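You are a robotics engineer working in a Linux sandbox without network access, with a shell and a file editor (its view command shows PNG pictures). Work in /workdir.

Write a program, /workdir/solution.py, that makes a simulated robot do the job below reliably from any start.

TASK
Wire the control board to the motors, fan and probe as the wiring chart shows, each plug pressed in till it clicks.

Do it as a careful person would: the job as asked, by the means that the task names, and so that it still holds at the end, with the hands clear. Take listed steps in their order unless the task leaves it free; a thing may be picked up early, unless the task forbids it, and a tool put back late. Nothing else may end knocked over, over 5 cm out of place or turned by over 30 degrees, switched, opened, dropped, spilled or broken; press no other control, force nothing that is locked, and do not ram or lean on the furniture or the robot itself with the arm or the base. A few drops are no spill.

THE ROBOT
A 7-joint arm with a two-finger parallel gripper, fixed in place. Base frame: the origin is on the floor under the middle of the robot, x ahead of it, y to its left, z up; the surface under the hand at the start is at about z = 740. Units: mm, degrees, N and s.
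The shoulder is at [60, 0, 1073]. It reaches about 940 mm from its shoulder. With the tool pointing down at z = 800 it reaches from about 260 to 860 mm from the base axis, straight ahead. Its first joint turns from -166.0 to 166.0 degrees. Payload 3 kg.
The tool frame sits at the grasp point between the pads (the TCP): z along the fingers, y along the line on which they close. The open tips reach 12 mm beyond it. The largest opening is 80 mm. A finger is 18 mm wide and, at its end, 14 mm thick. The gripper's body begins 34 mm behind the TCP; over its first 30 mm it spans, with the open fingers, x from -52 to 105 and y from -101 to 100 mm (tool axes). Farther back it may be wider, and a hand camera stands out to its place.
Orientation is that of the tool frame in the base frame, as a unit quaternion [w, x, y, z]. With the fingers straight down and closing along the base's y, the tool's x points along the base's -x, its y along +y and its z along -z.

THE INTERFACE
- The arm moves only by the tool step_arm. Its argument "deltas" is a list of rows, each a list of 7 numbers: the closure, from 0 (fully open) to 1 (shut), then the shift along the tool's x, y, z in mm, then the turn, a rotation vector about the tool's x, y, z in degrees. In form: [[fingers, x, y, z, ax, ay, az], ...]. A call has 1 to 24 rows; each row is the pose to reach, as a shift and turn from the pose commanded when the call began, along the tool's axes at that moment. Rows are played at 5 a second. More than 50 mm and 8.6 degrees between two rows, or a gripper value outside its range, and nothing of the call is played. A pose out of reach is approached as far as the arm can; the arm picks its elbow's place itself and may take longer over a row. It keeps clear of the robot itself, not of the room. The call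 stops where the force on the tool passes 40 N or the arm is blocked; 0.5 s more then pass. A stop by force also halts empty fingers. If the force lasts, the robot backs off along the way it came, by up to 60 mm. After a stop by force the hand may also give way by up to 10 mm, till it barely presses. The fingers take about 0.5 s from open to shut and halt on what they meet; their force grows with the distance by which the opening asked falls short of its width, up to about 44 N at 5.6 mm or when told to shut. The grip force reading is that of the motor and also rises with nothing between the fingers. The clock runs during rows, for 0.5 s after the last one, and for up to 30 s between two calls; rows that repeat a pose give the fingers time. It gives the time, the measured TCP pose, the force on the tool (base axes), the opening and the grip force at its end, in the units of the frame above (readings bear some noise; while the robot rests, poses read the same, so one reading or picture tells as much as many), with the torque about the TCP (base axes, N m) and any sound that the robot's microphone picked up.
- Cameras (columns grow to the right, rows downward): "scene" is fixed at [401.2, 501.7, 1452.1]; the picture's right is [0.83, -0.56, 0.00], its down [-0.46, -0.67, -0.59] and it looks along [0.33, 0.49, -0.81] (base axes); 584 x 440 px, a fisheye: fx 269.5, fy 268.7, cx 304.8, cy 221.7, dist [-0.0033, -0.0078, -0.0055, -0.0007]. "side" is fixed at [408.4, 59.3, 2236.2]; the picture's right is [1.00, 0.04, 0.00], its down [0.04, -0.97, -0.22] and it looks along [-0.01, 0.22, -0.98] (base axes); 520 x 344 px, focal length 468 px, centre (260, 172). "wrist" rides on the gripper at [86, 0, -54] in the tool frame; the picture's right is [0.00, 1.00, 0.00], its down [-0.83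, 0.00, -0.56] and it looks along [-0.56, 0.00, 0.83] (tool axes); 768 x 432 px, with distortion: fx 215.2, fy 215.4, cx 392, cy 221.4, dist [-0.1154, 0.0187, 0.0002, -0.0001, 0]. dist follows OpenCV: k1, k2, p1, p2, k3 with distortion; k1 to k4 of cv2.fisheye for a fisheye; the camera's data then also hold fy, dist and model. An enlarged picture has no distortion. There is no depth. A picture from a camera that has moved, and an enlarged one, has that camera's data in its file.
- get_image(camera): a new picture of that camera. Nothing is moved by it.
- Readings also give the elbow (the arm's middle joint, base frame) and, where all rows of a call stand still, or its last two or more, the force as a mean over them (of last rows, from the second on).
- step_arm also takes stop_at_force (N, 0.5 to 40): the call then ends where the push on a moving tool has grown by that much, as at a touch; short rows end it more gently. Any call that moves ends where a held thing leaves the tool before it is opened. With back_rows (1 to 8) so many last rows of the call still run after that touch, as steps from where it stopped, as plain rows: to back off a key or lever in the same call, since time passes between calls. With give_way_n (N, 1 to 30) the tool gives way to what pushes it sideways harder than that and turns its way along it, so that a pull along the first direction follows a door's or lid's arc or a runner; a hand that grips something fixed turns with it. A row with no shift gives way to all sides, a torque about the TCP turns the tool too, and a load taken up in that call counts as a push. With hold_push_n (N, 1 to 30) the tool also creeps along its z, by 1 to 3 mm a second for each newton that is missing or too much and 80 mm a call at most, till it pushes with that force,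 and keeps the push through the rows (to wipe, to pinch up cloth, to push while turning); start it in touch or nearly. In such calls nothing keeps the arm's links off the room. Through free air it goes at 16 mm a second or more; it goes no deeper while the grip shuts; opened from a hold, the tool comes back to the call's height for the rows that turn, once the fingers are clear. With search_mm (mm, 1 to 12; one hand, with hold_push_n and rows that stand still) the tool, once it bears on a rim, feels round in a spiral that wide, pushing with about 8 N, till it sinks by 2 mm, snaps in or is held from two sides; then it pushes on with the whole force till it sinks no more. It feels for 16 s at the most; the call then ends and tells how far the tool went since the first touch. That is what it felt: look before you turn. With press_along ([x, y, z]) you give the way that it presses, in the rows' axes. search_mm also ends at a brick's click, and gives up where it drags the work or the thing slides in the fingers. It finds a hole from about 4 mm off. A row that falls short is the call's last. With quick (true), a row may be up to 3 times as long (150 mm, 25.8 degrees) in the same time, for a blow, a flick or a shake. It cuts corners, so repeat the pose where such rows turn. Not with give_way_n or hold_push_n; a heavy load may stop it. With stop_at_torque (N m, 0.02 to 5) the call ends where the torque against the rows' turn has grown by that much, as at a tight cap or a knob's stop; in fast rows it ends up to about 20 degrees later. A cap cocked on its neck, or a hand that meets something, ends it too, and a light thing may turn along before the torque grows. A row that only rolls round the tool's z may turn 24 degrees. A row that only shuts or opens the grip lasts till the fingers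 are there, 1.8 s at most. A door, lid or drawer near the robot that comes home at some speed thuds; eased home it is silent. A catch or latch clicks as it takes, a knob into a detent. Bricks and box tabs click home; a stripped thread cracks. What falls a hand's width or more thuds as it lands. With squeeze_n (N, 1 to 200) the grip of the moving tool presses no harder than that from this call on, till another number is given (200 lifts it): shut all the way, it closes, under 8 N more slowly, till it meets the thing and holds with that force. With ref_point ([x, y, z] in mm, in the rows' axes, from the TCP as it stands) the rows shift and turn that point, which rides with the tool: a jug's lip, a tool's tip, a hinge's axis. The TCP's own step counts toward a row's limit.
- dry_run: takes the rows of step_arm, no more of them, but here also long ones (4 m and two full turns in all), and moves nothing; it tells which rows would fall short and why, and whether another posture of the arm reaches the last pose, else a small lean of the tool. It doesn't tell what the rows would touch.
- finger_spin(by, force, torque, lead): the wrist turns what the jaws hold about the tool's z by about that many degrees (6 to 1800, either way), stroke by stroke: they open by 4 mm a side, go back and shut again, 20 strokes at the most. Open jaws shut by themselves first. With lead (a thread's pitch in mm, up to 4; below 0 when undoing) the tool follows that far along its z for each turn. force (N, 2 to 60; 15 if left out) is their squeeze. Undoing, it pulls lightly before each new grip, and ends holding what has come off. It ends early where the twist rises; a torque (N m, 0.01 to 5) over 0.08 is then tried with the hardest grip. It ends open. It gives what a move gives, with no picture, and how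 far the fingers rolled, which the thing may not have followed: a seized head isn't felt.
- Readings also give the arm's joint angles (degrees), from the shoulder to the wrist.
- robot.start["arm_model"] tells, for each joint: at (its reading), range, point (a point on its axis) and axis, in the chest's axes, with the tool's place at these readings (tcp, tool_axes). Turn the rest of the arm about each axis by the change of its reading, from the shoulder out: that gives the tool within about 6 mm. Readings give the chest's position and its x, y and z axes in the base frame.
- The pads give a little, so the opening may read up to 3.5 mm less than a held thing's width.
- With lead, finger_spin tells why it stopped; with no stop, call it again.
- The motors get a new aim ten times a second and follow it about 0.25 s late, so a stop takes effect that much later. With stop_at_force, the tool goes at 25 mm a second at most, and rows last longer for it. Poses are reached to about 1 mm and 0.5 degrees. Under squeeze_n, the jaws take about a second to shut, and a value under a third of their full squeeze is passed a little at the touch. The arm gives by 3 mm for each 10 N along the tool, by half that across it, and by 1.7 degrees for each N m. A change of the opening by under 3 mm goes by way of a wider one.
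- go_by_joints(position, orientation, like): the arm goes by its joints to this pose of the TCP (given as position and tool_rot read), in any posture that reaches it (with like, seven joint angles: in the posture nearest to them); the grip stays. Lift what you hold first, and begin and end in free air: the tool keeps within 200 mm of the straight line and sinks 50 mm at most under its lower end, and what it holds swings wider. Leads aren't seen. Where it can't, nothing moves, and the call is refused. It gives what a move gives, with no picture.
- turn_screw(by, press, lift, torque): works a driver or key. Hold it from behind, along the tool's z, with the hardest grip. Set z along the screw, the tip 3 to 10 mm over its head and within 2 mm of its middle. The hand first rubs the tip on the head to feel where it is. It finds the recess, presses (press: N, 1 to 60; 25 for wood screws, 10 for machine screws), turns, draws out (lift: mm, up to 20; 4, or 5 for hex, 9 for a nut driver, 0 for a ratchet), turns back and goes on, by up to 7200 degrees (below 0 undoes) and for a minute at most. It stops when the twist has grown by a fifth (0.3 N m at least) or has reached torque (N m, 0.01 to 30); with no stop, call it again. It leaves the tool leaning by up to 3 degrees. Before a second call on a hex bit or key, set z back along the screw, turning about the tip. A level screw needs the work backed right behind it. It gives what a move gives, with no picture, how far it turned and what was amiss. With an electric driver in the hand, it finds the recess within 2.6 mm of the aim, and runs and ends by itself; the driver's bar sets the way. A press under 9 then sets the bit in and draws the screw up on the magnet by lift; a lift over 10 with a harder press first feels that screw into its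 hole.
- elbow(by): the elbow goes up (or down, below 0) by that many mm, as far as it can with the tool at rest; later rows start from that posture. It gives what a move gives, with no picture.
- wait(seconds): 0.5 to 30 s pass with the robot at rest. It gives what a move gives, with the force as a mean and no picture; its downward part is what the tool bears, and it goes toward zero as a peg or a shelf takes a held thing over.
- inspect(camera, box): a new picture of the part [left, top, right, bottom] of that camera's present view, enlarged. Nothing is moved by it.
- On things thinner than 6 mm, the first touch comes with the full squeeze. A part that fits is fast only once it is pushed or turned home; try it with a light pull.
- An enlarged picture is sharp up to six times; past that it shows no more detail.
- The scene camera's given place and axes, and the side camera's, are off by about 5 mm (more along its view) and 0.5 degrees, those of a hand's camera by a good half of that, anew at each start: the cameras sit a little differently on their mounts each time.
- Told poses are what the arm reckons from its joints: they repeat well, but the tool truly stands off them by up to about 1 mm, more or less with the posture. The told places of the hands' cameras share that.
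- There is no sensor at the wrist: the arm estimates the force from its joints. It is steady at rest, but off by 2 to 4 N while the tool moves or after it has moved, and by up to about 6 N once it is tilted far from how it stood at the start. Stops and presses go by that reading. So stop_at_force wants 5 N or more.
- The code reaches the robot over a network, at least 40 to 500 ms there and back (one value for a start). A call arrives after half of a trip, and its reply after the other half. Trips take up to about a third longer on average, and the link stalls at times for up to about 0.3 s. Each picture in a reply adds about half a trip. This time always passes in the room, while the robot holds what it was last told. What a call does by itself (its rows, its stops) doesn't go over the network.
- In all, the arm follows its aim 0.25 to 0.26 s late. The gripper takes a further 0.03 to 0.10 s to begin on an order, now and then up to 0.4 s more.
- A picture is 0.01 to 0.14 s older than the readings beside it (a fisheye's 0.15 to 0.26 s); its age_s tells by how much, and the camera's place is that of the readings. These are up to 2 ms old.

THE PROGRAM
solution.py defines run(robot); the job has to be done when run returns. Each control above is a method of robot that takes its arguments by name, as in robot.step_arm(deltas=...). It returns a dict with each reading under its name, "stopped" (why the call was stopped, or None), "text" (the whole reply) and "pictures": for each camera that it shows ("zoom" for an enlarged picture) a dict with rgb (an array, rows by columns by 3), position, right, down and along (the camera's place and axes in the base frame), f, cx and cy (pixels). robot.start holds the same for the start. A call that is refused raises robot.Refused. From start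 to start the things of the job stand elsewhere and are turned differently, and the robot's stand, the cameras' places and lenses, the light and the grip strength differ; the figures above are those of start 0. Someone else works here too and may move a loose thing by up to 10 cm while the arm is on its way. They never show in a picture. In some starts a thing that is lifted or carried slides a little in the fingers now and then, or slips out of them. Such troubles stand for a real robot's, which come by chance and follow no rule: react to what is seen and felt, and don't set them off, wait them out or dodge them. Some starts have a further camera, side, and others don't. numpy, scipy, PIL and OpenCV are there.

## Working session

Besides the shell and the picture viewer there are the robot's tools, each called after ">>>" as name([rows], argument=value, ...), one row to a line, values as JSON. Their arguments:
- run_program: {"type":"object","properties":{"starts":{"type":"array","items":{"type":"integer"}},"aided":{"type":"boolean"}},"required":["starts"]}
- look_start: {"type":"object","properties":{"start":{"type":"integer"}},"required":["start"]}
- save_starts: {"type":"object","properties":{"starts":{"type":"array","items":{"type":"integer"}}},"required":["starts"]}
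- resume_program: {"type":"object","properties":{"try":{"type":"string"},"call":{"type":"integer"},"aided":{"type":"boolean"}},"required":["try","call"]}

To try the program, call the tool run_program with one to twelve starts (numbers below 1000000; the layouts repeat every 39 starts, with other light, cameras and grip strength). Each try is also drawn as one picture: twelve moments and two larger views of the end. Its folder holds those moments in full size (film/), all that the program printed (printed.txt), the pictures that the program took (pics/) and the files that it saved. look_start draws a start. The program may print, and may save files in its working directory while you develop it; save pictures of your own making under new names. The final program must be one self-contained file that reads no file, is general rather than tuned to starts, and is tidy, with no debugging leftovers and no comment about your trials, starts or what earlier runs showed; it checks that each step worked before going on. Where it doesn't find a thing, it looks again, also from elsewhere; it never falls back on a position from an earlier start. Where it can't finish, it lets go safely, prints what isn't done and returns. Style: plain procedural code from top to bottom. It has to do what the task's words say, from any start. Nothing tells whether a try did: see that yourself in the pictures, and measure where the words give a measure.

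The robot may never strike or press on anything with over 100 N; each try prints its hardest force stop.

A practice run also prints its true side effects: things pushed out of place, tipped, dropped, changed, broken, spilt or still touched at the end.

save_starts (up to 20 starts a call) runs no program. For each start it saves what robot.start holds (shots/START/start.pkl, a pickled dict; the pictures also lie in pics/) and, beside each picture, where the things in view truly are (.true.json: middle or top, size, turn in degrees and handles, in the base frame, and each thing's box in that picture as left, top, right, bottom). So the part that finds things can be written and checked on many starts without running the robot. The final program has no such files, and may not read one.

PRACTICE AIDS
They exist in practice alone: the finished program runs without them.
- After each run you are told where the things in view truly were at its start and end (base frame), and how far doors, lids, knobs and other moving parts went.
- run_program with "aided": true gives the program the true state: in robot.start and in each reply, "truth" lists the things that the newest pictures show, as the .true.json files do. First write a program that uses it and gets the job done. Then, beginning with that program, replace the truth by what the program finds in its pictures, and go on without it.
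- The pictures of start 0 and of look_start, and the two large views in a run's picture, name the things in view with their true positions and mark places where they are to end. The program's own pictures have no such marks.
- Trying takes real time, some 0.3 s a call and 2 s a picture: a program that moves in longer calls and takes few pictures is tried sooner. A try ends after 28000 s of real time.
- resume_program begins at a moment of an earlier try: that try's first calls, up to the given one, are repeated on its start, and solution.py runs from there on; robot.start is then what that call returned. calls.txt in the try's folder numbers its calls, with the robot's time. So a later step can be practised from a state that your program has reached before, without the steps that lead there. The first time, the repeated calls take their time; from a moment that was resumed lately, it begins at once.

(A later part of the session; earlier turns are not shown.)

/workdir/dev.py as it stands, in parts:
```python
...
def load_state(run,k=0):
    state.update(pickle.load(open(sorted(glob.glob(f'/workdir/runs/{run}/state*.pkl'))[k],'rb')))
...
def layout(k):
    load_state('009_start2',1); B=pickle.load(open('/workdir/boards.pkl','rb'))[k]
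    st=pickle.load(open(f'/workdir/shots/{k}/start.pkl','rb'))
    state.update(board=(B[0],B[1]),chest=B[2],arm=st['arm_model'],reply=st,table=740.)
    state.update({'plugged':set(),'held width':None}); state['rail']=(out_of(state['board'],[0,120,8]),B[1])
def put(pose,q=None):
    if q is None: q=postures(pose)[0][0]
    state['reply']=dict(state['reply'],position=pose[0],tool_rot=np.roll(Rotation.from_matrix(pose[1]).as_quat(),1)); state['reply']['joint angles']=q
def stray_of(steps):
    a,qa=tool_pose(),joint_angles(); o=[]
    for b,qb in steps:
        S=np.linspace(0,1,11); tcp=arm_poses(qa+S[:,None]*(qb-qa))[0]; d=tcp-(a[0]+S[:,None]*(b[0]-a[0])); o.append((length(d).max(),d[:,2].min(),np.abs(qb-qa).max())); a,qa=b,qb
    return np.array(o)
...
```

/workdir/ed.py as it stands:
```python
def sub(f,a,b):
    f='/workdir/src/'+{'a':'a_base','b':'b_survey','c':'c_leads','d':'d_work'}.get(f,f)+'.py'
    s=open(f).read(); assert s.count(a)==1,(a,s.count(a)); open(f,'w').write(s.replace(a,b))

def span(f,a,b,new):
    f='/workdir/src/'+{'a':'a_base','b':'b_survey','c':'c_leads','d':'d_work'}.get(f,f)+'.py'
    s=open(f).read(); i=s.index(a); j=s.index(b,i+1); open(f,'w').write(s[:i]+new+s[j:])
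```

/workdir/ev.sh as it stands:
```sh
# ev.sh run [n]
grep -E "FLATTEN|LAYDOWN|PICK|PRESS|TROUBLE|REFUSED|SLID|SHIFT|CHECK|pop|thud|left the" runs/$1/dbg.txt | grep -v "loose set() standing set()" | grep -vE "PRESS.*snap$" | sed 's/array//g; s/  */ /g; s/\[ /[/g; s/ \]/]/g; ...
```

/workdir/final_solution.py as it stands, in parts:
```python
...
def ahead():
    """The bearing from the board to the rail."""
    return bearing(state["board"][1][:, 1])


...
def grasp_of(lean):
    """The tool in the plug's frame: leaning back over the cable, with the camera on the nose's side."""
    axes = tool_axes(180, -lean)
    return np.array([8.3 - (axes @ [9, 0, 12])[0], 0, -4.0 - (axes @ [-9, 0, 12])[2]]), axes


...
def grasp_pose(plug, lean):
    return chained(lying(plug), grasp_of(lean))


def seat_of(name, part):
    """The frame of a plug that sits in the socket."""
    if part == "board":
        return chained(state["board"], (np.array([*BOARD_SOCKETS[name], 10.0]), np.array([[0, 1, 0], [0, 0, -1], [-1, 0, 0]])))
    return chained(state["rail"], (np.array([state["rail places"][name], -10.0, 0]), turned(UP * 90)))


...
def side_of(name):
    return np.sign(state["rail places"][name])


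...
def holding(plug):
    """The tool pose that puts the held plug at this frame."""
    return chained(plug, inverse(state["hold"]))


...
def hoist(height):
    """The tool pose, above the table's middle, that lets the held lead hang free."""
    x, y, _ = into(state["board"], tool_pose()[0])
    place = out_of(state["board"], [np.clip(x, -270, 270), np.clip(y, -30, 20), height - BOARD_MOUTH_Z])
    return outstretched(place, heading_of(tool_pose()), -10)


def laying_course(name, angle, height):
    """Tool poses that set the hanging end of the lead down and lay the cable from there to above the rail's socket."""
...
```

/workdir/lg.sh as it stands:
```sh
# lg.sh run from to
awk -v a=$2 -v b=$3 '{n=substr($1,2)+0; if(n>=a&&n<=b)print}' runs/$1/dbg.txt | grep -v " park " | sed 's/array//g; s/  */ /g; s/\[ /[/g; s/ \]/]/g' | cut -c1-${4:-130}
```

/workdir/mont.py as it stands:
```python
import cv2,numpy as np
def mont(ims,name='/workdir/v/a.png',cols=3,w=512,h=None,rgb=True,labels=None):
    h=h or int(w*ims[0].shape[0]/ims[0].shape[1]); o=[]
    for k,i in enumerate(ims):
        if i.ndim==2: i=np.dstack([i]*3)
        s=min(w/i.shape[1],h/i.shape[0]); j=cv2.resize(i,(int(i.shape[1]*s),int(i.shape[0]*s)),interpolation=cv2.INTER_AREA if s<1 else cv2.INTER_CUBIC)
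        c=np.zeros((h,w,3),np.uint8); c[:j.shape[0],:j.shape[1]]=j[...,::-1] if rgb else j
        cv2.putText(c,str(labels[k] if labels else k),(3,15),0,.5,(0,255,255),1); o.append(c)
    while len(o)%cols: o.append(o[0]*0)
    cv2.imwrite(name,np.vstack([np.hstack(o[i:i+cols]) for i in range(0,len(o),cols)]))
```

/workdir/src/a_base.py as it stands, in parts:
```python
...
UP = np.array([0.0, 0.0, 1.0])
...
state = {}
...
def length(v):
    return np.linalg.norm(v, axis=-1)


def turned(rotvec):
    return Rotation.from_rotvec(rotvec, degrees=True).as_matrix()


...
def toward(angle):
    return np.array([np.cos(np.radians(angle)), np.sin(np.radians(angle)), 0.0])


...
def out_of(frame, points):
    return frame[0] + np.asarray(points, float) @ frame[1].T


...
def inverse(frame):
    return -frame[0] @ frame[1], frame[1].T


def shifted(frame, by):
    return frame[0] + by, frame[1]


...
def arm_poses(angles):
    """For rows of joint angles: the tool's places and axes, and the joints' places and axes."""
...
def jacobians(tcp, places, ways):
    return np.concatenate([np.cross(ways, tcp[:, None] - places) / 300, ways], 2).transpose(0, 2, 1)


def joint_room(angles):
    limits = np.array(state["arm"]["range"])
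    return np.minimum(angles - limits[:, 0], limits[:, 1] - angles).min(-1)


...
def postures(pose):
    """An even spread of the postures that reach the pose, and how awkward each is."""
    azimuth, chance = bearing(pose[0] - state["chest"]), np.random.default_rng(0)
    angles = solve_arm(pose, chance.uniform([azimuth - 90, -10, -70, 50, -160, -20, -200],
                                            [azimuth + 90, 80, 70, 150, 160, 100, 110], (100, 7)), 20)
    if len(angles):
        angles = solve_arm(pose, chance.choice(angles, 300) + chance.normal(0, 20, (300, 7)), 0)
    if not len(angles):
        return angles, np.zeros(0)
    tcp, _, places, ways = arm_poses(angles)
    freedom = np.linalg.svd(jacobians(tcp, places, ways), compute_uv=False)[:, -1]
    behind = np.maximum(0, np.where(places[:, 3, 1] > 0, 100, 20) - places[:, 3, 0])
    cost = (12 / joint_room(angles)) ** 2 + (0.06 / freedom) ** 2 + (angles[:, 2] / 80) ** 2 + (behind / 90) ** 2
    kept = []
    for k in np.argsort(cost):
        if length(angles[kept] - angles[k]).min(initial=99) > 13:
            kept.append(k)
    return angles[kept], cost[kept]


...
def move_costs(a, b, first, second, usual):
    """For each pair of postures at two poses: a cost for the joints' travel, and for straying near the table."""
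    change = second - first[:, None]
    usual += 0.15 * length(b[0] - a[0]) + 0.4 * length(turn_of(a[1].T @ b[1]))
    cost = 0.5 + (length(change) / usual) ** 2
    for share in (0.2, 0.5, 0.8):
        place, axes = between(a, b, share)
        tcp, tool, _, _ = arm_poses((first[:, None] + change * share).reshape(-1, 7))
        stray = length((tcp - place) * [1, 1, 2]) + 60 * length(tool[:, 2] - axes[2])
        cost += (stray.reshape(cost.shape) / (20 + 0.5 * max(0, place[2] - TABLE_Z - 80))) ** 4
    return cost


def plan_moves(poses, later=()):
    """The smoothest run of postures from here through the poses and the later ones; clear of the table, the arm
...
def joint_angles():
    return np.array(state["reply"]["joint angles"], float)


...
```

```bash
cd /workdir && sh lg.sh 032_start169 0 20 150; echo; sh ev.sh 032_start170 16 130; grep -n "STOP" runs/032_start170/dbg.txt | grep -v "sank\|changed by" | cut -c1-330
```

```text
[0 0.0] plan 0.67 1 1
[1 2.3] . F [0.7 0.5 1.] w 79.9 [42 6 0 134 -1 48 -3]
[2 2.3] board 0.3 [430.1 333.4 768.] [432.2 328.5 768.] -4.0
[2 2.3] plan 0.66 1 1
[3 7.5] . [70.9 4.1 115.1] F [0.2 -0.3 -0.8] w 79.9 [25 27 -1 115 32 70 30]
[4 7.5] plan 2.68 1 1
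[5 10.5] . [1.4 -48.9 138.9] F [1.4 0. -1.2] w 79.9 [14 3 26 157 -1 6 -3]
[6 10.5] plan 5.14 1 2
[7 13.3] . [1.4 -48.7 138.9] F [0.7 1.6 -0.5] w 79.9 [-32 9 66 155 -35 8 22]
[8 15.8] . [-74.3 -19. 115.3] F [0.8 1.9 -0.9] w 79.9 [26 23 36 130 -59 65 -30]
[9 15.8] plan 2.39 1 1
[10 19.5] . [-11.6 -48.4 138.1] F [0.5 0.4 -0.5] w 79.9 [-25 8 62 153 -48 13 -124]
[11 19.5] plan 2.07 1 1
[12 25.2] . [-10.5 -40.5 140.] F [1.9 0.9 0.] w 79.9 [3 4 37 151 -29 16 52]
[13 25.2] plan 0.92 1 1
[14 28.3] . [-24. 22.5 131.1] F [-0.1 0.7 -1.3] w 79.9 [32 25 18 115 -20 66 -14]
[15 28.3] plan 1.15 1 1
[16 32.1] . [18.5 -17. 141.2] F [0.1 0. -0.4] w 79.9 [18 9 20 139 11 35 -112]
[17 32.1] TROUBLE the board's sockets were not made out
[19 32.1] plan 0.96 1 1
[20 36.8] . [6.3 -18. 178.9] F [-0.1 1.3 -0.7] w 79.9 [42 6 -1 135 -1 48 -3]

[21 34] PICK FEED rail [[261 -45] -116 [22 81] 59] 3
[35 60] TROUBLE the arm was stopped on its way
[37 60] LAYDOWN FEED
[39 86] TROUBLE the arm was stopped on its way
[42 105]  [493 -327 238] F [-8 -15 -2] w 13 [-23 -1 -8 150 0 -5 -167] STOP stopped in row 1: the force on the tool passed its limi
[43 106]  [485 -319 276] F [0 0 -2] w 18 [-24 -7 -8 150 -6 2 -162] EXTRA {'heard': 'thud thud' 'stops so far': '4 the hardest at 7
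[57 125] PICK X rail [[343 -13] -64 [98 -120] 115] 8
[87 179] PICK X board [[-227  12] 75] 2
[119 231] PICK Y rail [[-153  -57] -71 [-416 -125] 102] 4
[151 290] PICK Y board [[-245  -111] 130] 2
[185 344] PICK FEED rail [] 0
[194 354] TROUBLE the lead is not in sight
[199 357] PICK FEED rail [] 0
[208 367] TROUBLE the lead is not in sight
[213 370] PICK FEED rail [] 0
[222 380] TROUBLE the lead is not in sight
50:[35 60.2]    . [247.8  23.6 242.3] F [ 17.7 -54.5  -4.8] w 14.1 [  18    0   -2  148   -1   -3 -179] STOP the force on the tool passed its limit at 64 N (the readings are from after the stop); the commanded pose is now the measured one EXTRA {'stops so far': '1, the hardest at 64 N'}
53:[38 79.3]    . [177.5  63.7 259. ] F [-4.3 33.2  4.2] w 14.1 [  24    0    2  148   12   -6 -181] STOP stopped in row 2: the force on the tool passed its limit at 63 N (the readings are from after the stop); the commanded pose is now the measured one EXTRA {'stops so far': '2, the hardest at 64 N', 'stopped in row 2': 'the fo
55:[39 86.1]    . [224.6  38.2 256.7] F [-13.4  64.6   4.7] w 13.9 [  18   -1    1  148    9   -5 -181] STOP the force on the tool passed its limit at 65 N (the readings are from after the stop); the commanded pose is now the measured one EXTRA {'stops so far': '3, the hardest at 65 N'}
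57:[42 105.0]    . [ 493.2 -327.1  238.5] F [ -8.3 -15.8  -2. ] w 13.4 [ -23   -1   -8  150    0   -5 -167] STOP stopped in row 1: the force on the tool passed its limit at 72 N (the readings are from after the stop); the commanded pose is now the measured one EXTRA {'heard': 'thud', 'stops so far': '4, the hardest at 72 N', 'st
```

View /workdir/runs/032_start170/film.png

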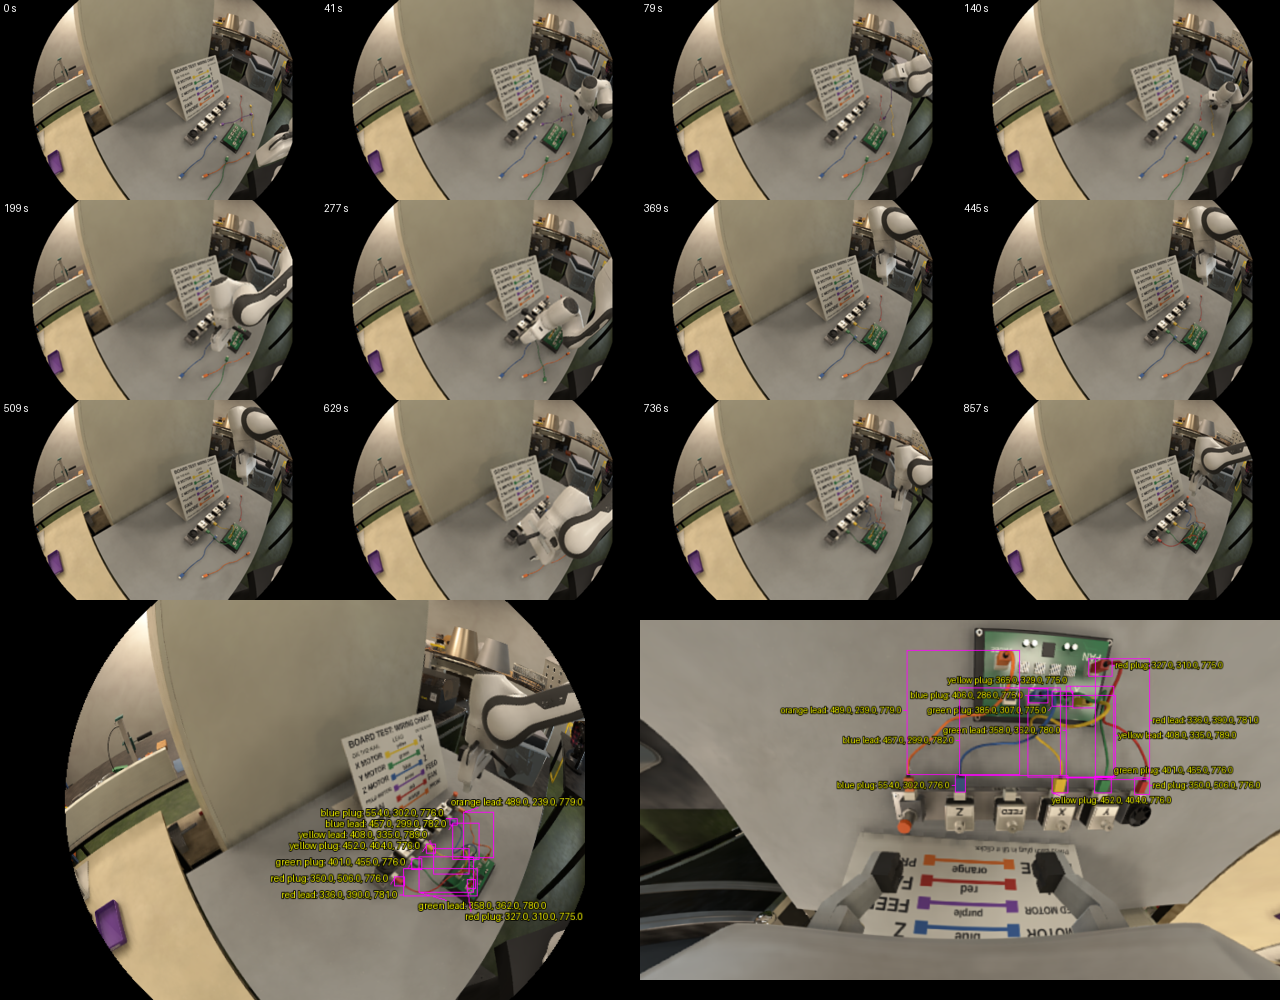

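```bash
cd /workdir && sh lg.sh 032_start170 19 47 150; ls runs/032_start170/s0*; python - <<'E'
exec(open('dev.py').read())
r='runs/032_start170/'
fs=sorted(glob.glob(r+'s0*.jpg'))[:4]
ims=[cv2.imread(f)[...,::-1] for f in fs]
ims=[im[40:260,290:584] if im.shape[1]==584 else im for im in ims]
ims=[cv2.resize(im,(800,500),interpolation=cv2.INTER_CUBIC) for im in ims]
mont(ims,cols=2,w=800)
E
```

```text
[19 34.9] . [0.3 55. 339.9] F [0.9 2.1 -0.4] w 80.0 [49 7 -7 105 0 92 -3]
[21 34.9] PICK FEED rail [(([261.1, -45.6]), -116), (([22.3, 81.6]), 59)] 3
[21 34.9] plan 2.6 1 1
[22 40.6] . [200.5 -110. 125.8] F [-0.6 0.1 -0.6] w 80.0 [28 4 -7 150 -56 43 -41]
[23 40.6] plug 0.11 [260.5 -44.8 -23.2] -117.58
[23 40.6] plan 1.29 1 1
[24 42.8] . [255.4 -42.2 70.8] F [-1.9 0.1 -0.9] w 80.0 [16 23 1 132 -59 43 -39]
[25 42.8] fit 0.13 0.12 [549.3 81.9 746.1] [-0.3 -2.8]
[25 42.8] plug 0.13 [260.5 -44.7 -23.1] -117.56
[26 44.6] . [255.2 -41.4 31.4] F [0. 0.3 0.8] w 21.6 [17 29 0 130 -63 40 -34]
[27 46.2] . [254.9 -41.9 15.7] F [-0.7 1.1 0.2] w 21.6 [18 31 -1 129 -64 39 -33]
[28 47.5] . [254.9 -41.9 15.8] F [-0.8 1. 0.5] w 14.2 [18 31 -1 129 -64 39 -33]
[29 47.5] near FEED 0.09 [-0.4 0. -0.6] [0. 2.2 0.2]
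[30 49.7] . [255. -42.7 86.] F [0.4 0.9 -2.7] w 14.2 [16 20 2 133 -58 43 -41]
[30 49.7] LAY 61 [221.4 -26.6 -23.2]
[30 49.7] plan 13.87 6 6
[31 52.1] . [254.8 -29.9 319.6] F [-0.5 -0.5 -1.] w 14.2 [12 -14 1 141 -18 36 -80]
[32 55.3] . [271. 23.6 330.5] F [-0.2 0.6 -0.4] w 14.2 [16 -9 -3 142 -6 11 -174]
[33 56.5] . [271.5 24.1 283.] F [-0.6 1.1 2.2] w 14.2 [16 -3 -4 145 -6 3 -174]
[34 58.3] . [210.7 40.5 252.] F [-0.2 3. 2.1] w 14.2 [24 -1 -3 148 12 -3 -191]
[35 60.2] . [247.8 23.6 242.3] F [17.7 -54.5 -4.8] w 14.1 [18 0 -2 148 -1 -3 -179] STOP the force on the tool passed its limit at 64 N (the readings a
[35 60.2] TROUBLE the arm was stopped on its way
[37 60.2] LAYDOWN FEED
[38 79.3] . [177.5 63.7 259.] F [-4.3 33.2 4.2] w 14.1 [24 0 2 148 12 -6 -181] STOP stopped in row 2: the force on the tool passed its limit at 63 N (
[38 79.3] plan 5.89 5 5
[39 86.1] . [224.6 38.2 256.7] F [-13.4 64.6 4.7] w 13.9 [18 -1 1 148 9 -5 -181] STOP the force on the tool passed its limit at 65 N (the readings are
[39 86.1] TROUBLE the arm was stopped on its way
[42 105.0] . [493.2 -327.1 238.5] F [-8.3 -15.8 -2.] w 13.4 [-23 -1 -8 150 0 -5 -167] STOP stopped in row 1: the force on the tool passed its limit at
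[43 106.4] . [485.6 -319.4 276.3] F [0. 0. -2.4] w 18.4 [-24 -7 -8 150 -6 2 -162] EXTRA {'heard': 'thud, thud', 'stops so far': '4, the hardest at 72 
[44 107.5] . [487.6 -327.7 307.1] F [0.5 0.6 -1.4] w 18.4 [-23 -11 -10 149 -5 7 -164] EXTRA {'stops so far': '4, the hardest at 72 N'}
[44 107.5] plan 0.72 1 1
[45 108.8] . [493.5 -327. 238.9] F [-0.2 -0.1 0.] w 18.4 [-24 -1 -8 142 -11 20 -160] EXTRA {'stops so far': '4, the hardest at 72 N'}
[46 110.4] . [493.3 -327.1 238.7] F [0. -0.2 -0.4] w 79.5 [-24 -1 -8 142 -11 20 -160] EXTRA {'stops so far': '4, the hardest at 72 N'}
[46 110.4] STATE
[46 110.4] plan 8.18 1 1
[47 113.9] . [17.1 -51.2 150.] F [1.2 0.1 0.] w 79.5 [50 -7 -10 163 29 12 -57] EXTRA {'stops so far': '4, the hardest at 72 N'}
runs/032_start170/s035_trouble.jpg
runs/032_start170/s036_trouble.jpg
runs/032_start170/s039_trouble.jpg
runs/032_start170/s040_trouble.jpg
```

View /workdir/v/a.png

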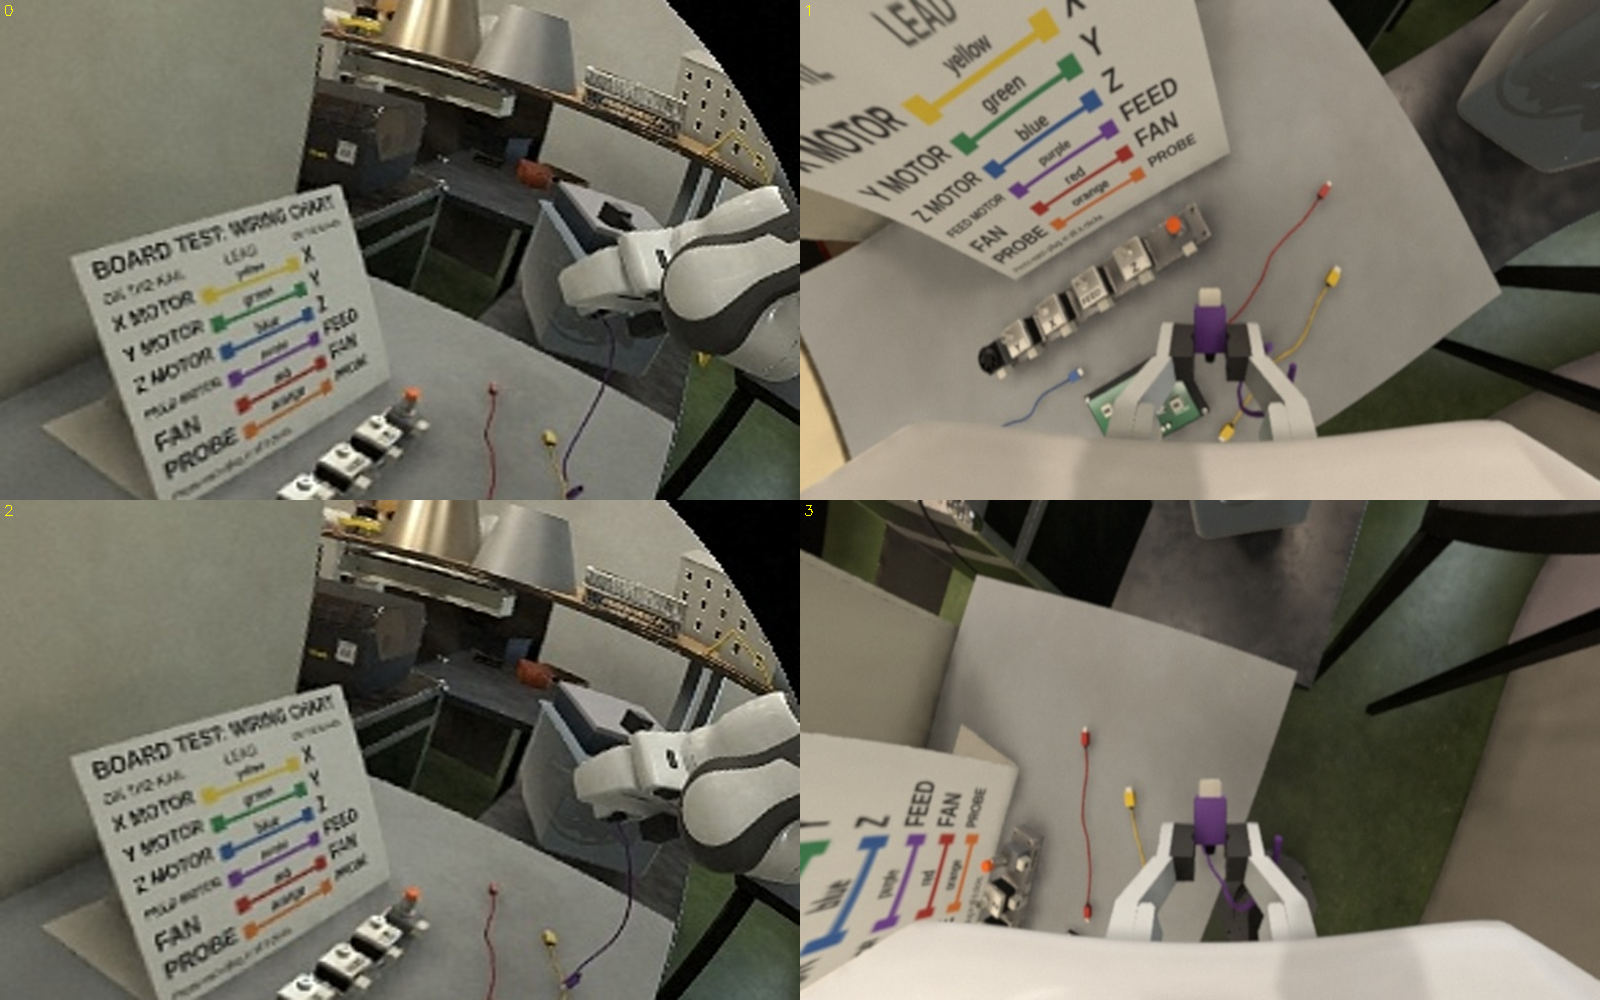

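```bash
cd /workdir && cat > t33.py <<'E'
exec(open('dev.py').read())
import re
load_state('032_start170',0)
D=[]
for f in sorted(glob.glob('runs/0[23]*/dbg.txt')):
    for l in open(f):
        m=re.match(r'\[(\d+) .*?\]\s+\. \[(.*?)\] F \[(.*?)\] w (\S+) \[(.*?)\]',l)
        if m:
            p,F,q=[np.array(m.group(k).split(),float) for k in (2,3,5)]
            if p[2]>100: D.append((f.split('/')[1],int(m.group(1)),length(F),q))
Q=np.array([d[3] for d in D]); F=np.array([d[2] for d in D])
tcp,_,pl,w=arm_poses(Q); S=np.linalg.svd(jacobians(tcp,pl,w),compute_uv=False)[:,-1]
E=[0,.02,.03,.04,.05,.06,.08,.1,.13,.16,.2,.3,.5,1]
for a,b in zip(E,E[1:]):
    k=(S>=a)&(S<b)
    if k.any(): print(a,b,k.sum(),np.percentile(F[k],[50,90,100]))
for k in np.argsort(S)[:25]: print(D[k][:2],round(S[k],3),round(F[k],1),Q[k])
print()
for k in np.argsort(-F)[:12]: print(D[k][:2],round(S[k],3),round(F[k],1),Q[k])
print(state['arm'])
E
python t33.py; grep -n "^\[42 " runs/032_start170/dbg.txt | cut -c1-900;  grep -n "^\[38 " runs/032_start170/dbg.txt | cut -c1-900; sed -n 33,45p runs/032_start170/calls.txt
```

```text
0 0.02 1 [33.74 33.74 33.74]
0.02 0.03 2 [42.05 61.32 66.14]
0.03 0.04 4 [ 2.95 41.35 57.5 ]
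0.04 0.05 2 [2.97 4.2  4.5 ]
0.05 0.06 6 [2.   3.07 3.3 ]
0.06 0.08 8 [1.38 2.42 2.74]
0.08 0.1 22 [1.84 2.52 3.37]
0.1 0.13 54 [1.84 2.94 3.24]
0.13 0.16 164 [1.94 3.01 5.44]
0.16 0.2 517 [1.77 2.93 4.15]
0.2 0.3 1265 [1.75 2.72 4.63]
0.3 0.5 4316 [1.85 3.1  6.42]
0.5 1 185 [1.71 2.82 4.9 ]
('032_start170', 38) 0.014 33.7 [  24.    0.    2.  148.   12.   -6. -181.]
('032_start170', 42) 0.021 18.0 [ -23.   -1.   -8.  150.    0.   -5. -167.]
('032_start170', 39) 0.023 66.1 [  18.   -1.    1.  148.    9.   -5. -181.]
('022_start107', 96) 0.035 1.5 [56. 65.  5. 32. -2. 91. 13.]
('022_start107', 159) 0.035 2.2 [56. 65.  5. 32. -3. 91. 14.]
('032_start170', 35) 0.037 57.5 [  18.    0.   -2.  148.   -1.   -3. -179.]
('032_start170', 34) 0.039 3.7 [  24.   -1.   -3.  148.   12.   -3. -191.]
('022_start53', 31) 0.046 4.5 [  26.   -1.   -6.  148.    9.   -2. -189.]
('023_start68', 47) 0.049 1.4 [56. 64.  5. 34. -2. 90. 14.]
('023_start68', 542) 0.05 2.8 [ 50.  65.  22.  34. -18.  90.  17.]
('022_start107', 47) 0.055 1.0 [56. 64.  5. 35. -3. 89. 14.]
('023_start68', 147) 0.055 1.5 [56. 64.  5. 35. -3. 89. 14.]
('023_start68', 115) 0.057 2.4 [ 50.  65.  22.  35. -18.  90.  17.]
('022_start53', 40) 0.057 3.3 [  -6.   15.   32.  133. -106.   -5.  -94.]
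('022_start53', 32) 0.06 1.6 [ -27.   11.   42.  138.  -88.   -3. -109.]
('022_start107', 190) 0.062 2.7 [56. 63.  4. 36. -2. 89. 13.]
('023_start68', 213) 0.062 1.4 [56. 63.  5. 36. -3. 88. 14.]
('022_start107', 513) 0.063 2.3 [ 51.  64.  18.  36. -14.  89.  17.]
('023_start68', 181) 0.068 1.6 [56. 63.  5. 37. -3. 88. 14.]
('025_start148', 7) 0.069 1.1 [-20.   5.  58. 156. -22.   7.  15.]
('024_start124', 7) 0.077 1.1 [ 77.  -5. -45. 164.  -1.   4. -12.]
('024_start120', 6) 0.078 0.9 [119.   7. -64. 155.  30.   8. -19.]
('024_start129', 6) 0.079 1.4 [117.   7. -63. 155.  27.   8. -17.]
('024_start125', 6) 0.082 2.3 [114.   7. -60. 155.  28.   8. -18.]
('032_start169', 26) 0.083 1.6 [-30.   8.  65. 155. -32.   8.  19.]

('032_start170', 39) 0.023 66.1 [  18.   -1.    1.  148.    9.   -5. -181.]
('032_start170', 35) 0.037 57.5 [  18.    0.   -2.  148.   -1.   -3. -179.]
('032_start170', 38) 0.014 33.7 [  24.    0.    2.  148.   12.   -6. -181.]
('032_start170', 42) 0.021 18.0 [ -23.   -1.   -8.  150.    0.   -5. -167.]
('023_start50', 352) 0.489 6.4 [ 44.  22.  18. 125.  22.  72.  27.]
('024_start133', 50) 0.375 6.0 [ 24.  12.  12. 141. -87.  42. -40.]
('020_start83', 78) 0.375 5.8 [ -74.   43.   25.   92.  -10.   95. -114.]
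('032_start158', 368) 0.302 5.7 [ 43.  28.  10.  76.  -1. 100.   8.]
('020_start83', 79) 0.375 5.7 [ -74.   43.   25.   92.  -10.   95. -114.]
('020_start83', 39) 0.435 5.6 [-127.   48.   59.  119.   -2.   60. -172.]
('020_start83', 38) 0.435 5.5 [-127.   48.   59.  119.   -2.   59. -172.]
('020_start83', 308) 0.142 5.4 [-29.  70. -39.  48.  17. 112.  97.]
{'at': [78.72, -29.19, 2.03, 152.31, 1.16, 56.81, 79.82], 'range': [[-164.0, 164.0], [-99.0, 99.0], [-164.0, 164.0], [6.0, 174.0], [-164.0, 164.0], [-33.0, 179.0], [-209.0, 119.0]], 'point': [[60.0, 0.0, 0.0], [60.0, 0.0, 0.0], [29.9, -151.1, 275.9], [41.1, -80.0, 316.1], [104.0, 281.2, 175.3], [104.0, 281.2, 175.3], [119.6, 368.0, 68.4]], 'axis': [[0.0, 0.0, 1.0], [-0.9807, 0.1955, 0.0], [-0.0954, -0.4783, 0.873], [-0.9861, 0.1651, -0.0173], [0.1476, 0.8243, -0.5466], [-0.9844, 0.1761, -0.0003], [0.0004, 0.001, -1.0]], 'slides': [False, False, False, False, False, False, False], 'tcp': [119.6, 368.1, -31.6], 'tool_axes': [[-1.0, -0.0006, -0.0004], [-0.0006, 1.0, 0.001], [0.0004, 0.001, -1.0]]}
57:[42 105.0]    . [ 493.2 -327.1  238.5] F [ -8.3 -15.8  -2. ] w 13.4 [ -23   -1   -8  150    0   -5 -167] STOP stopped in row 1: the force on the tool passed its limit at 72 N (the readings are from after the stop); the commanded pose is now the measured one EXTRA {'heard': 'thud', 'stops so far': '4, the hardest at 72 N', 'stopped in row 1': 'the force on the tool passed its limit at 72 N (the readings are from after the stop); the commanded pose is now the measured one'}
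53:[38 79.3]    . [177.5  63.7 259. ] F [-4.3 33.2  4.2] w 14.1 [  24    0    2  148   12   -6 -181] STOP stopped in row 2: the force on the tool passed its limit at 63 N (the readings are from after the stop); the commanded pose is now the measured one EXTRA {'stops so far': '2, the hardest at 64 N', 'stopped in row 2': 'the force on the tool passed its limit at 63 N (the readings are from after the stop); the commanded pose is now the measured one'}
54:[38 79.3] plan 5.89 5 5
33 56.5 s go_by_joints
34 58.3 s go_by_joints
35 60.2 s go_by_joints
36 67.1 s get_image
37 73.1 s get_image
38 79.3 s step_arm
39 86.1 s go_by_joints
40 89.8 s get_image
41 95.7 s get_image
42 105.0 s step_arm
43 106.4 s step_arm
44 107.5 s step_arm
45 108.8 s go_by_joints
```

```bash
cd /workdir && cat > t34.py <<'E'
exec(open('dev.py').read())
import re
load_state('032_start170',0)
def sv(Q):
    tcp,_,pl,w=arm_poses(Q); return np.linalg.svd(jacobians(tcp,pl,w),compute_uv=False)[:,-1]
D=[]
for f in sorted(sum([glob.glob(f'runs/{p}*/dbg.txt') for p in sys.argv[1:]],[])):
    q0=None
    for l in open(f):
        m=re.match(r'\[(\d+) .*?\]\s+\. (\[.*?\])? F \[(.*?)\] w (\S+) \[(.*?)\]',l)
        if m:
            F,q=[np.array(m.group(k).split(),float) for k in (3,5)]
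            if q0 is not None and np.abs(q-q0).max()>1:
                Q=q0+np.linspace(0,1,31)[:,None]*(q-q0); s=sv(Q)
                D.append((s.min(),s[-1],f.split('/')[1],int(m.group(1)),length(F),Q[s.argmin()].round()))
            q0=q
D.sort(key=lambda d:d[0]); S=np.array([d[0] for d in D])
print(len(D),[(t,(S<t).sum()) for t in (.01,.02,.03,.04,.06,.08,.1)])
for d in D[:28]: print(round(d[0],3),round(d[1],2),d[2],d[3],round(d[4],1),d[5])
E
python t34.py 024 025 032
```

```text
8013 [(0.01, np.int64(2)), (0.02, np.int64(4)), (0.03, np.int64(7)), (0.04, np.int64(11)), (0.06, np.int64(11)), (0.08, np.int64(22)), (0.1, np.int64(60))]
0.004 0.0 032_start156 281 0.4 [  18.   87.    8.   26.  -35.   60. -100.]
0.004 0.14 032_start156 283 1.4 [  18.   87.    8.   26.  -35.   60. -100.]
0.014 0.01 032_start170 38 33.7 [  24.    0.    2.  148.   12.   -6. -181.]
0.014 0.02 032_start170 39 66.1 [  24.    0.    2.  148.   12.   -6. -181.]
0.021 0.02 032_start170 42 18.0 [ -23.   -1.   -8.  150.    0.   -5. -167.]
0.021 0.1 032_start170 43 2.4 [ -23.   -1.   -8.  150.    0.   -5. -167.]
0.024 0.02 032_start156 280 1.3 [ 18.  85.   7.  29. -35.  59. -99.]
0.031 0.03 032_start156 343 3.5 [ 68.  85.  -6.  30.  33.  56. 104.]
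0.031 0.15 032_start156 346 1.3 [ 68.  85.  -6.  30.  33.  56. 104.]
0.037 0.04 032_start170 35 57.5 [  18.    0.   -2.  148.   -1.   -3. -179.]
0.039 0.04 032_start170 34 3.7 [  24.   -1.   -3.  148.   12.   -3. -191.]
0.069 0.07 025_start148 7 1.1 [-20.   5.  58. 156. -22.   7.  15.]
0.069 0.49 025_start148 8 1.4 [-20.   5.  58. 156. -22.   7.  15.]
0.072 0.07 024_start127 322 4.7 [ 83.  79.  -8.  37.   8.  64. 102.]
0.072 0.12 024_start127 324 1.7 [ 83.  79.  -8.  37.   8.  64. 102.]
0.077 0.15 032_start161 216 2.6 [106.  -3. -80. 140.  25.  41.  43.]
0.077 0.08 024_start124 7 1.1 [ 77.  -5. -45. 164.  -1.   4. -12.]
0.077 0.45 024_start124 8 1.4 [ 77.  -5. -45. 164.  -1.   4. -12.]
0.078 0.08 024_start120 6 0.9 [119.   7. -64. 155.  30.   8. -19.]
0.078 0.44 024_start120 8 1.1 [119.   7. -64. 155.  30.   8. -19.]
0.079 0.08 024_start129 6 1.4 [117.   7. -63. 155.  27.   8. -17.]
0.079 0.44 024_start129 8 3.0 [117.   7. -63. 155.  27.   8. -17.]
0.082 0.08 024_start125 6 2.3 [114.   7. -60. 155.  28.   8. -18.]
0.082 0.44 024_start125 8 2.1 [114.   7. -60. 155.  28.   8. -18.]
0.083 0.08 032_start156 279 2.4 [ 17.  80.   8.  37. -36.  57. -98.]
0.083 0.08 032_start169 26 1.6 [-27.   8.  62. 155. -30.   8.  18.]
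0.083 0.47 032_start169 27 2.8 [-30.   8.  65. 155. -32.   8.  19.]
0.085 0.09 025_start139 6 0.6 [112.   7. -59. 154.  26.   8. -16.]
```

```bash
cd /workdir && cat > t35.py <<'E'
exec(open('dev.py').read())
load_state('032_start170',0)
def sv(Q):
    tcp,_,pl,w=arm_poses(Q); return np.linalg.svd(jacobians(tcp,pl,w),compute_uv=False)[:,-1]
state['hold']=inverse(grasp_of(25))
q=np.array([16,20,2,133,-58,43,-41.]); t,a,_,_=arm_poses(q[None]); put((t[0],a[0]),q)
print(np.degrees(np.arcsin(a[0][2,0])))
for lean in (15,25,35,45):
    state['hold']=inverse(grasp_of(lean)); print('lean',lean)
    seat=seat_of('FEED','rail'); before = holding(shifted(seat, -seat[1][:, 0] * 12))
    course=[hoist(320),*laying_course('FEED',61,320)]
    for p in course+[before]:
        Q,c=postures(p); s=sv(Q); print(len(Q),'best',Q[0].round(),c[0].round(1),s[0].round(3),' max sv',s.max().round(3),Q[s.argmax()].round(),c[s.argmax()].round(1))
    for p,qq in plan_moves(course,[before]): print('   ',qq.round(),sv(qq[None]).round(3))
E
python t35.py
```

```text
34.65068807885276
lean 15
24 best [ 14. -14.  -1. 141. -19.  37. -80.] 0.2 0.404  max sv 0.524 [ -72.  -70.   72.  136.   68.   67. -138.] 1.4
23 best [  16.   -4.   -3.  128.   -1.   41. -178.] 0.2 0.43  max sv 0.458 [ 105.  -48.  -79.  124.  -58.   63. -141.] 1.0
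29 best [  13.   -1.   -1.  132.   -1.   34. -178.] 0.2 0.37  max sv 0.446 [ 106.  -43.  -86.  127.  -59.   55. -140.] 1.2
30 best [  18.    0.    1.  136.    0.   29. -181.] 0.2 0.324  max sv 0.489 [ -68.   55.   94.  130.  -70.   60. -136.] 1.5
21 best [  19.    4.    8.  139.    1.   22. -184.] 0.3 0.261  max sv 0.543 [ -58.   78.   95.  132.  -89.   75. -134.] 1.7
16 best [  15.   19.   20.  138.  -19.   10. -174.] 0.3 0.214  max sv 0.546 [ -45.   93.   86.  131. -105.   78. -137.] 5.4
20 best [  28.   29.    7.  135.  -17.    1. -175.] 0.2 0.235  max sv 0.441 [ -36.   71.   69.  127.  -99.   51. -131.] 0.9
    [ 14. -14.  -1. 141. -19.  37. -80.] [0.4]
    [  16.   -4.   -3.  128.   -1.   41. -178.] [0.43]
    [  13.   -1.   -1.  132.   -1.   34. -178.] [0.37]
    [  18.    0.    1.  136.    0.   29. -181.] [0.32]
    [  19.    4.    8.  139.    1.   22. -184.] [0.26]
    [  22.   18.   14.  138.  -11.   10. -179.] [0.21]
lean 25
24 best [ 14. -14.  -1. 141. -19.  37. -80.] 0.2 0.404  max sv 0.524 [ -72.  -70.   72.  136.   68.   67. -138.] 1.4
22 best [  18.   -7.   -5.  136.   -3.   26. -177.] 0.2 0.307  max sv 0.52 [ 105.  -65.  -75.  129.  -80.   68. -131.] 1.0
22 best [  16.   -3.   -3.  139.   -2.   19. -177.] 0.2 0.236  max sv 0.426 [ 101.  -42.  -85.  133.  -69.   44. -133.] 1.2
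25 best [  21.   -1.   -2.  143.    1.   14. -182.] 0.3 0.185  max sv 0.47 [ 108.  -60.  -85.  135.  -85.   55. -129.] 1.2
25 best [  10.    4.   17.  145.    3.    6. -187.] 0.6 0.117  max sv 0.537 [ -62.   86.   94.  138. -102.   73. -131.] 2.2
41 best [  24.   19.   10.  143.  -16.   -6. -176.] 0.4 0.147  max sv 0.52 [ -49.   91.   83.  136. -114.   68. -134.] 3.6
38 best [ 65.  33. -18. 125. 105.   7.  83.] 0.3 0.14  max sv 0.428 [ -42.   78.   70.  131. -116.   50. -126.] 1.1
    [ 14. -14.  -1. 141. -19.  37. -80.] [0.4]
    [  18.   -7.   -5.  136.   -3.   26. -177.] [0.31]
    [  16.   -3.   -3.  139.   -2.   19. -177.] [0.24]
    [  21.   -1.   -2.  143.    1.   14. -182.] [0.18]
    [  21.    3.    7.  145.    7.    6. -189.] [0.12]
    [  25.   19.   11.  143.   -5.   -6. -185.] [0.15]
lean 35
24 best [ 14. -14.  -1. 141. -19.  37. -80.] 0.2 0.404  max sv 0.524 [ -72.  -70.   72.  136.   68.   67. -138.] 1.4
21 best [  14.   -9.   -2.  142.   -4.   11. -176.] 0.3 0.18  max sv 0.543 [ 110.  -95.  -69.  136. -106.   87. -129.] 10.0
32 best [  15.   -3.   -3.  145.   -6.    3. -174.] 0.5 0.098  max sv 0.542 [ 105.  -89.  -77.  138. -108.   76. -126.] 2.3
37 best [  45.   12.  -34.  117. -150.  -20.  -31.] 1.3 0.129  max sv 0.487 [ 107.  -76.  -84.  140. -105.   61. -124.] 1.4
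51 best [  3.  13.  31. 122. 146. -13.  32.] 1.0 0.095  max sv 0.48 [ -66.   81.   91.  142. -112.   61. -125.] 1.8
33 best [ 66.  22. -21. 128. 127.   7.  59.] 0.3 0.153  max sv 0.486 [125.  82. -79. 139. 127.  62. 109.] 5.4
22 best [ 72.  34. -28. 125. 138.  15.  53.] 0.4 0.234  max sv 0.491 [124.  90. -71. 136. 138.  62. 109.] 5.5
    [ 14. -14.  -1. 141. -19.  37. -80.] [0.4]
    [  14.   -9.   -2.  142.   -4.   11. -176.] [0.18]
    [   6.   -3.    6.  145.   -3.    3. -176.] [0.1]
    [  -4.   -1.   25.  148.   12.   -2. -191.] [0.05]
    [ -35.   13.   50.  138.  -88.   -1. -110.] [0.07]
    [ -23.   35.   51.  130. -123.   11.  -89.] [0.2]
lean 45
24 best [ 14. -14.  -1. 141. -19.  37. -80.] 0.2 0.404  max sv 0.524 [ -72.  -70.   72.  136.   68.   67. -138.] 1.4
29 best [  48.   -8.  -43.  142.  -58.   -1. -131.] 0.9 0.092  max sv 0.526 [ 105.  -96.  -73.  141. -116.   78. -126.] 15.1
54 best [  96.  -33.  -88.  137. -103.   22. -103.] 1.4 0.237  max sv 0.382 [-72. -61.  85. 139. 109.  43. 115.] 9.9
43 best [ 85.   8. -58. 131. 130.  -1.  60.] 1.1 0.095  max sv 0.489 [ -76.   88.   95.  145. -122.   64. -122.] 2.7
29 best [ 83.  11. -50. 133. 141.   6.  47.] 0.8 0.146  max sv 0.448 [ -69.   84.   87.  145. -127.   56. -120.] 1.9
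17 best [ 92.  28. -49. 133. 145.  23.  49.] 0.8 0.285  max sv 0.47 [127.  83. -76. 142. 142.  59. 102.] 5.0
12 best [ 96.  45. -51. 132. 150.  34.  56.] 1.2 0.374  max sv 0.418 [111.  61. -61. 134. 149.  44.  75.] 1.9
    [ 23. -14. -10. 141. -22.  37. -78.] [0.4]
    [  32.   -7.  -27.  144.  -47.   -3. -139.] [0.07]
    [ -25.    2.   27.  131. -108.   -6.  -80.] [0.04]
    [ -51.    9.   62.  131. -131.   -1.  -61.] [0.1]
    [ -50.   22.   69.  134. -137.    8.  -66.] [0.21]
    [ -41.   53.   67.  135. -142.   27.  -88.] [0.34]
```

```bash
cd /workdir && python - <<'E'
from ed import *
sub('a','''def joint_room(angles):''','''def locking(angles, tcp, places, ways):
    """A cost for postures that leave the tool a way in which it can hardly move; the force reading fails there."""
    jacobian = jacobians(tcp, places, ways)
    freedom = np.trace(np.linalg.inv(jacobian @ jacobian.transpose(0, 2, 1) + 1e-6 * np.eye(6)), axis1=1, axis2=2) ** -0.5
    return (0.055 / freedom) ** 2 + (angles[:, 3] > 70) * (0.11 / freedom) ** 4


def joint_room(angles):''')
sub('a','''    freedom = np.linalg.svd(jacobians(tcp, places, ways), compute_uv=False)[:, -1]
''','')
sub('a','''(0.06 / freedom) ** 2 + (angles[:, 2] / 80)''','''locking(angles, tcp, places, ways) + (angles[:, 2] / 80)''')
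sub('a','''        tcp, tool, _, _ = arm_poses((first[:, None] + change * share).reshape(-1, 7))
''','''        angles = (first[:, None] + change * share).reshape(-1, 7)
        tcp, tool, places, ways = arm_poses(angles)
        cost += locking(angles, tcp, places, ways).reshape(cost.shape) / 3
''')
E
cat > t36.py <<'E'
exec(open('dev.py').read())
def sv(Q):
    tcp,_,pl,w=arm_poses(Q); return np.linalg.svd(jacobians(tcp,pl,w),compute_uv=False)[:,-1]
def worst(steps):
    q0=joint_angles(); o=[]
    for _,q in steps:
        Q=q0+np.linspace(0,1,21)[:,None]*(q-q0); s=np.where(Q[:,3]>70,sv(Q),1); o.append(s.min()); q0=q
    return min(o,default=-1)
B=pickle.load(open('boards.pkl','rb')); seen=set()
order=sorted(range(39),key=lambda k:length((B[k][0]-B[k][2])[:2]-[60,0]))
for k in order[:int(sys.argv[1])]:
    layout(k); state['chart']=shifted(state['rail'],toward(ahead())*150-UP*36)
    key=tuple(np.round(np.r_[B[k][0][:2],B[k][2][2]]/15))
    if key in seen: continue
    seen.add(key); out=[]; t0=time.time()
    for name in ('FEED','X','Z'):
      for lean in (25,35,45):
        s=side_of(name); state['hold']=inverse(grasp_of(lean))
        plug=(out_of(state['board'],[s*260,-45,-23]),turned(UP*(ahead()-s*100)))
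        put(shifted(grasp_pose(plug,lean),UP*70))
        seat=seat_of(name,'rail'); before = holding(shifted(seat, -seat[1][:, 0] * 12))
        steps=plan_moves([hoist(320),*laying_course(name,55,320)],[before]); S=stray_of(steps)
        out.append(f"{worst(steps):.2f}/{S[2:,0].max():.0f}")
    print(k,int(length((B[k][0]-B[k][2])[:2]-[60,0])),int(B[k][2][2]),*out,round((time.time()-t0)/9,1),flush=True)
E
python t36.py 20
```

```text
14 432 1073 0.08/8 0.08/34 0.10/39 0.15/10 0.17/12 0.21/16 0.11/11 0.09/54 0.10/40 0.5
5 433 1073 0.13/39 0.09/63 0.11/52 0.12/15 0.15/12 0.18/19 0.15/10 0.12/31 0.10/8 0.6
7 457 1072 0.12/8 0.08/60 0.12/67 0.11/11 0.15/11 0.21/13 0.16/7 0.14/19 0.12/8 0.6
20 483 1073 0.11/5 0.11/29 0.10/47 0.19/9 0.19/12 0.24/14 0.12/6 0.08/51 0.09/41 0.6
38 486 1073 0.11/5 0.11/32 0.10/49 0.19/9 0.19/11 0.24/14 0.12/6 0.08/48 0.12/71 0.5
24 491 1073 0.13/5 0.08/51 0.14/76 0.17/10 0.17/10 0.26/11 0.15/6 0.10/30 0.12/45 0.5
37 493 1073 0.12/6 0.12/26 0.10/47 0.19/9 0.20/10 0.26/11 0.13/5 0.07/56 0.13/62 0.5
31 494 1072 0.15/6 0.10/37 0.10/44 0.16/9 0.17/9 0.25/12 0.18/7 0.14/13 0.13/8 0.5
12 496 1073 0.14/5 0.08/51 0.14/59 0.17/10 0.17/10 0.25/10 0.16/6 0.10/28 0.12/57 0.6
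6 502 1072 0.13/5 0.09/55 0.11/52 0.19/10 0.20/10 0.24/14 0.14/6 0.10/40 0.07/32 0.6
34 503 1073 0.14/6 0.09/47 0.12/42 0.18/10 0.20/9 0.24/13 0.15/6 0.10/39 0.11/38 0.6
11 506 1072 0.14/5 0.08/48 0.12/52 0.19/11 0.20/9 0.25/10 0.15/6 0.10/31 0.11/40 0.6
21 542 1073 0.19/5 0.13/28 0.14/9 0.21/7 0.21/12 0.22/11 0.21/5 0.15/8 0.17/8 0.5
```

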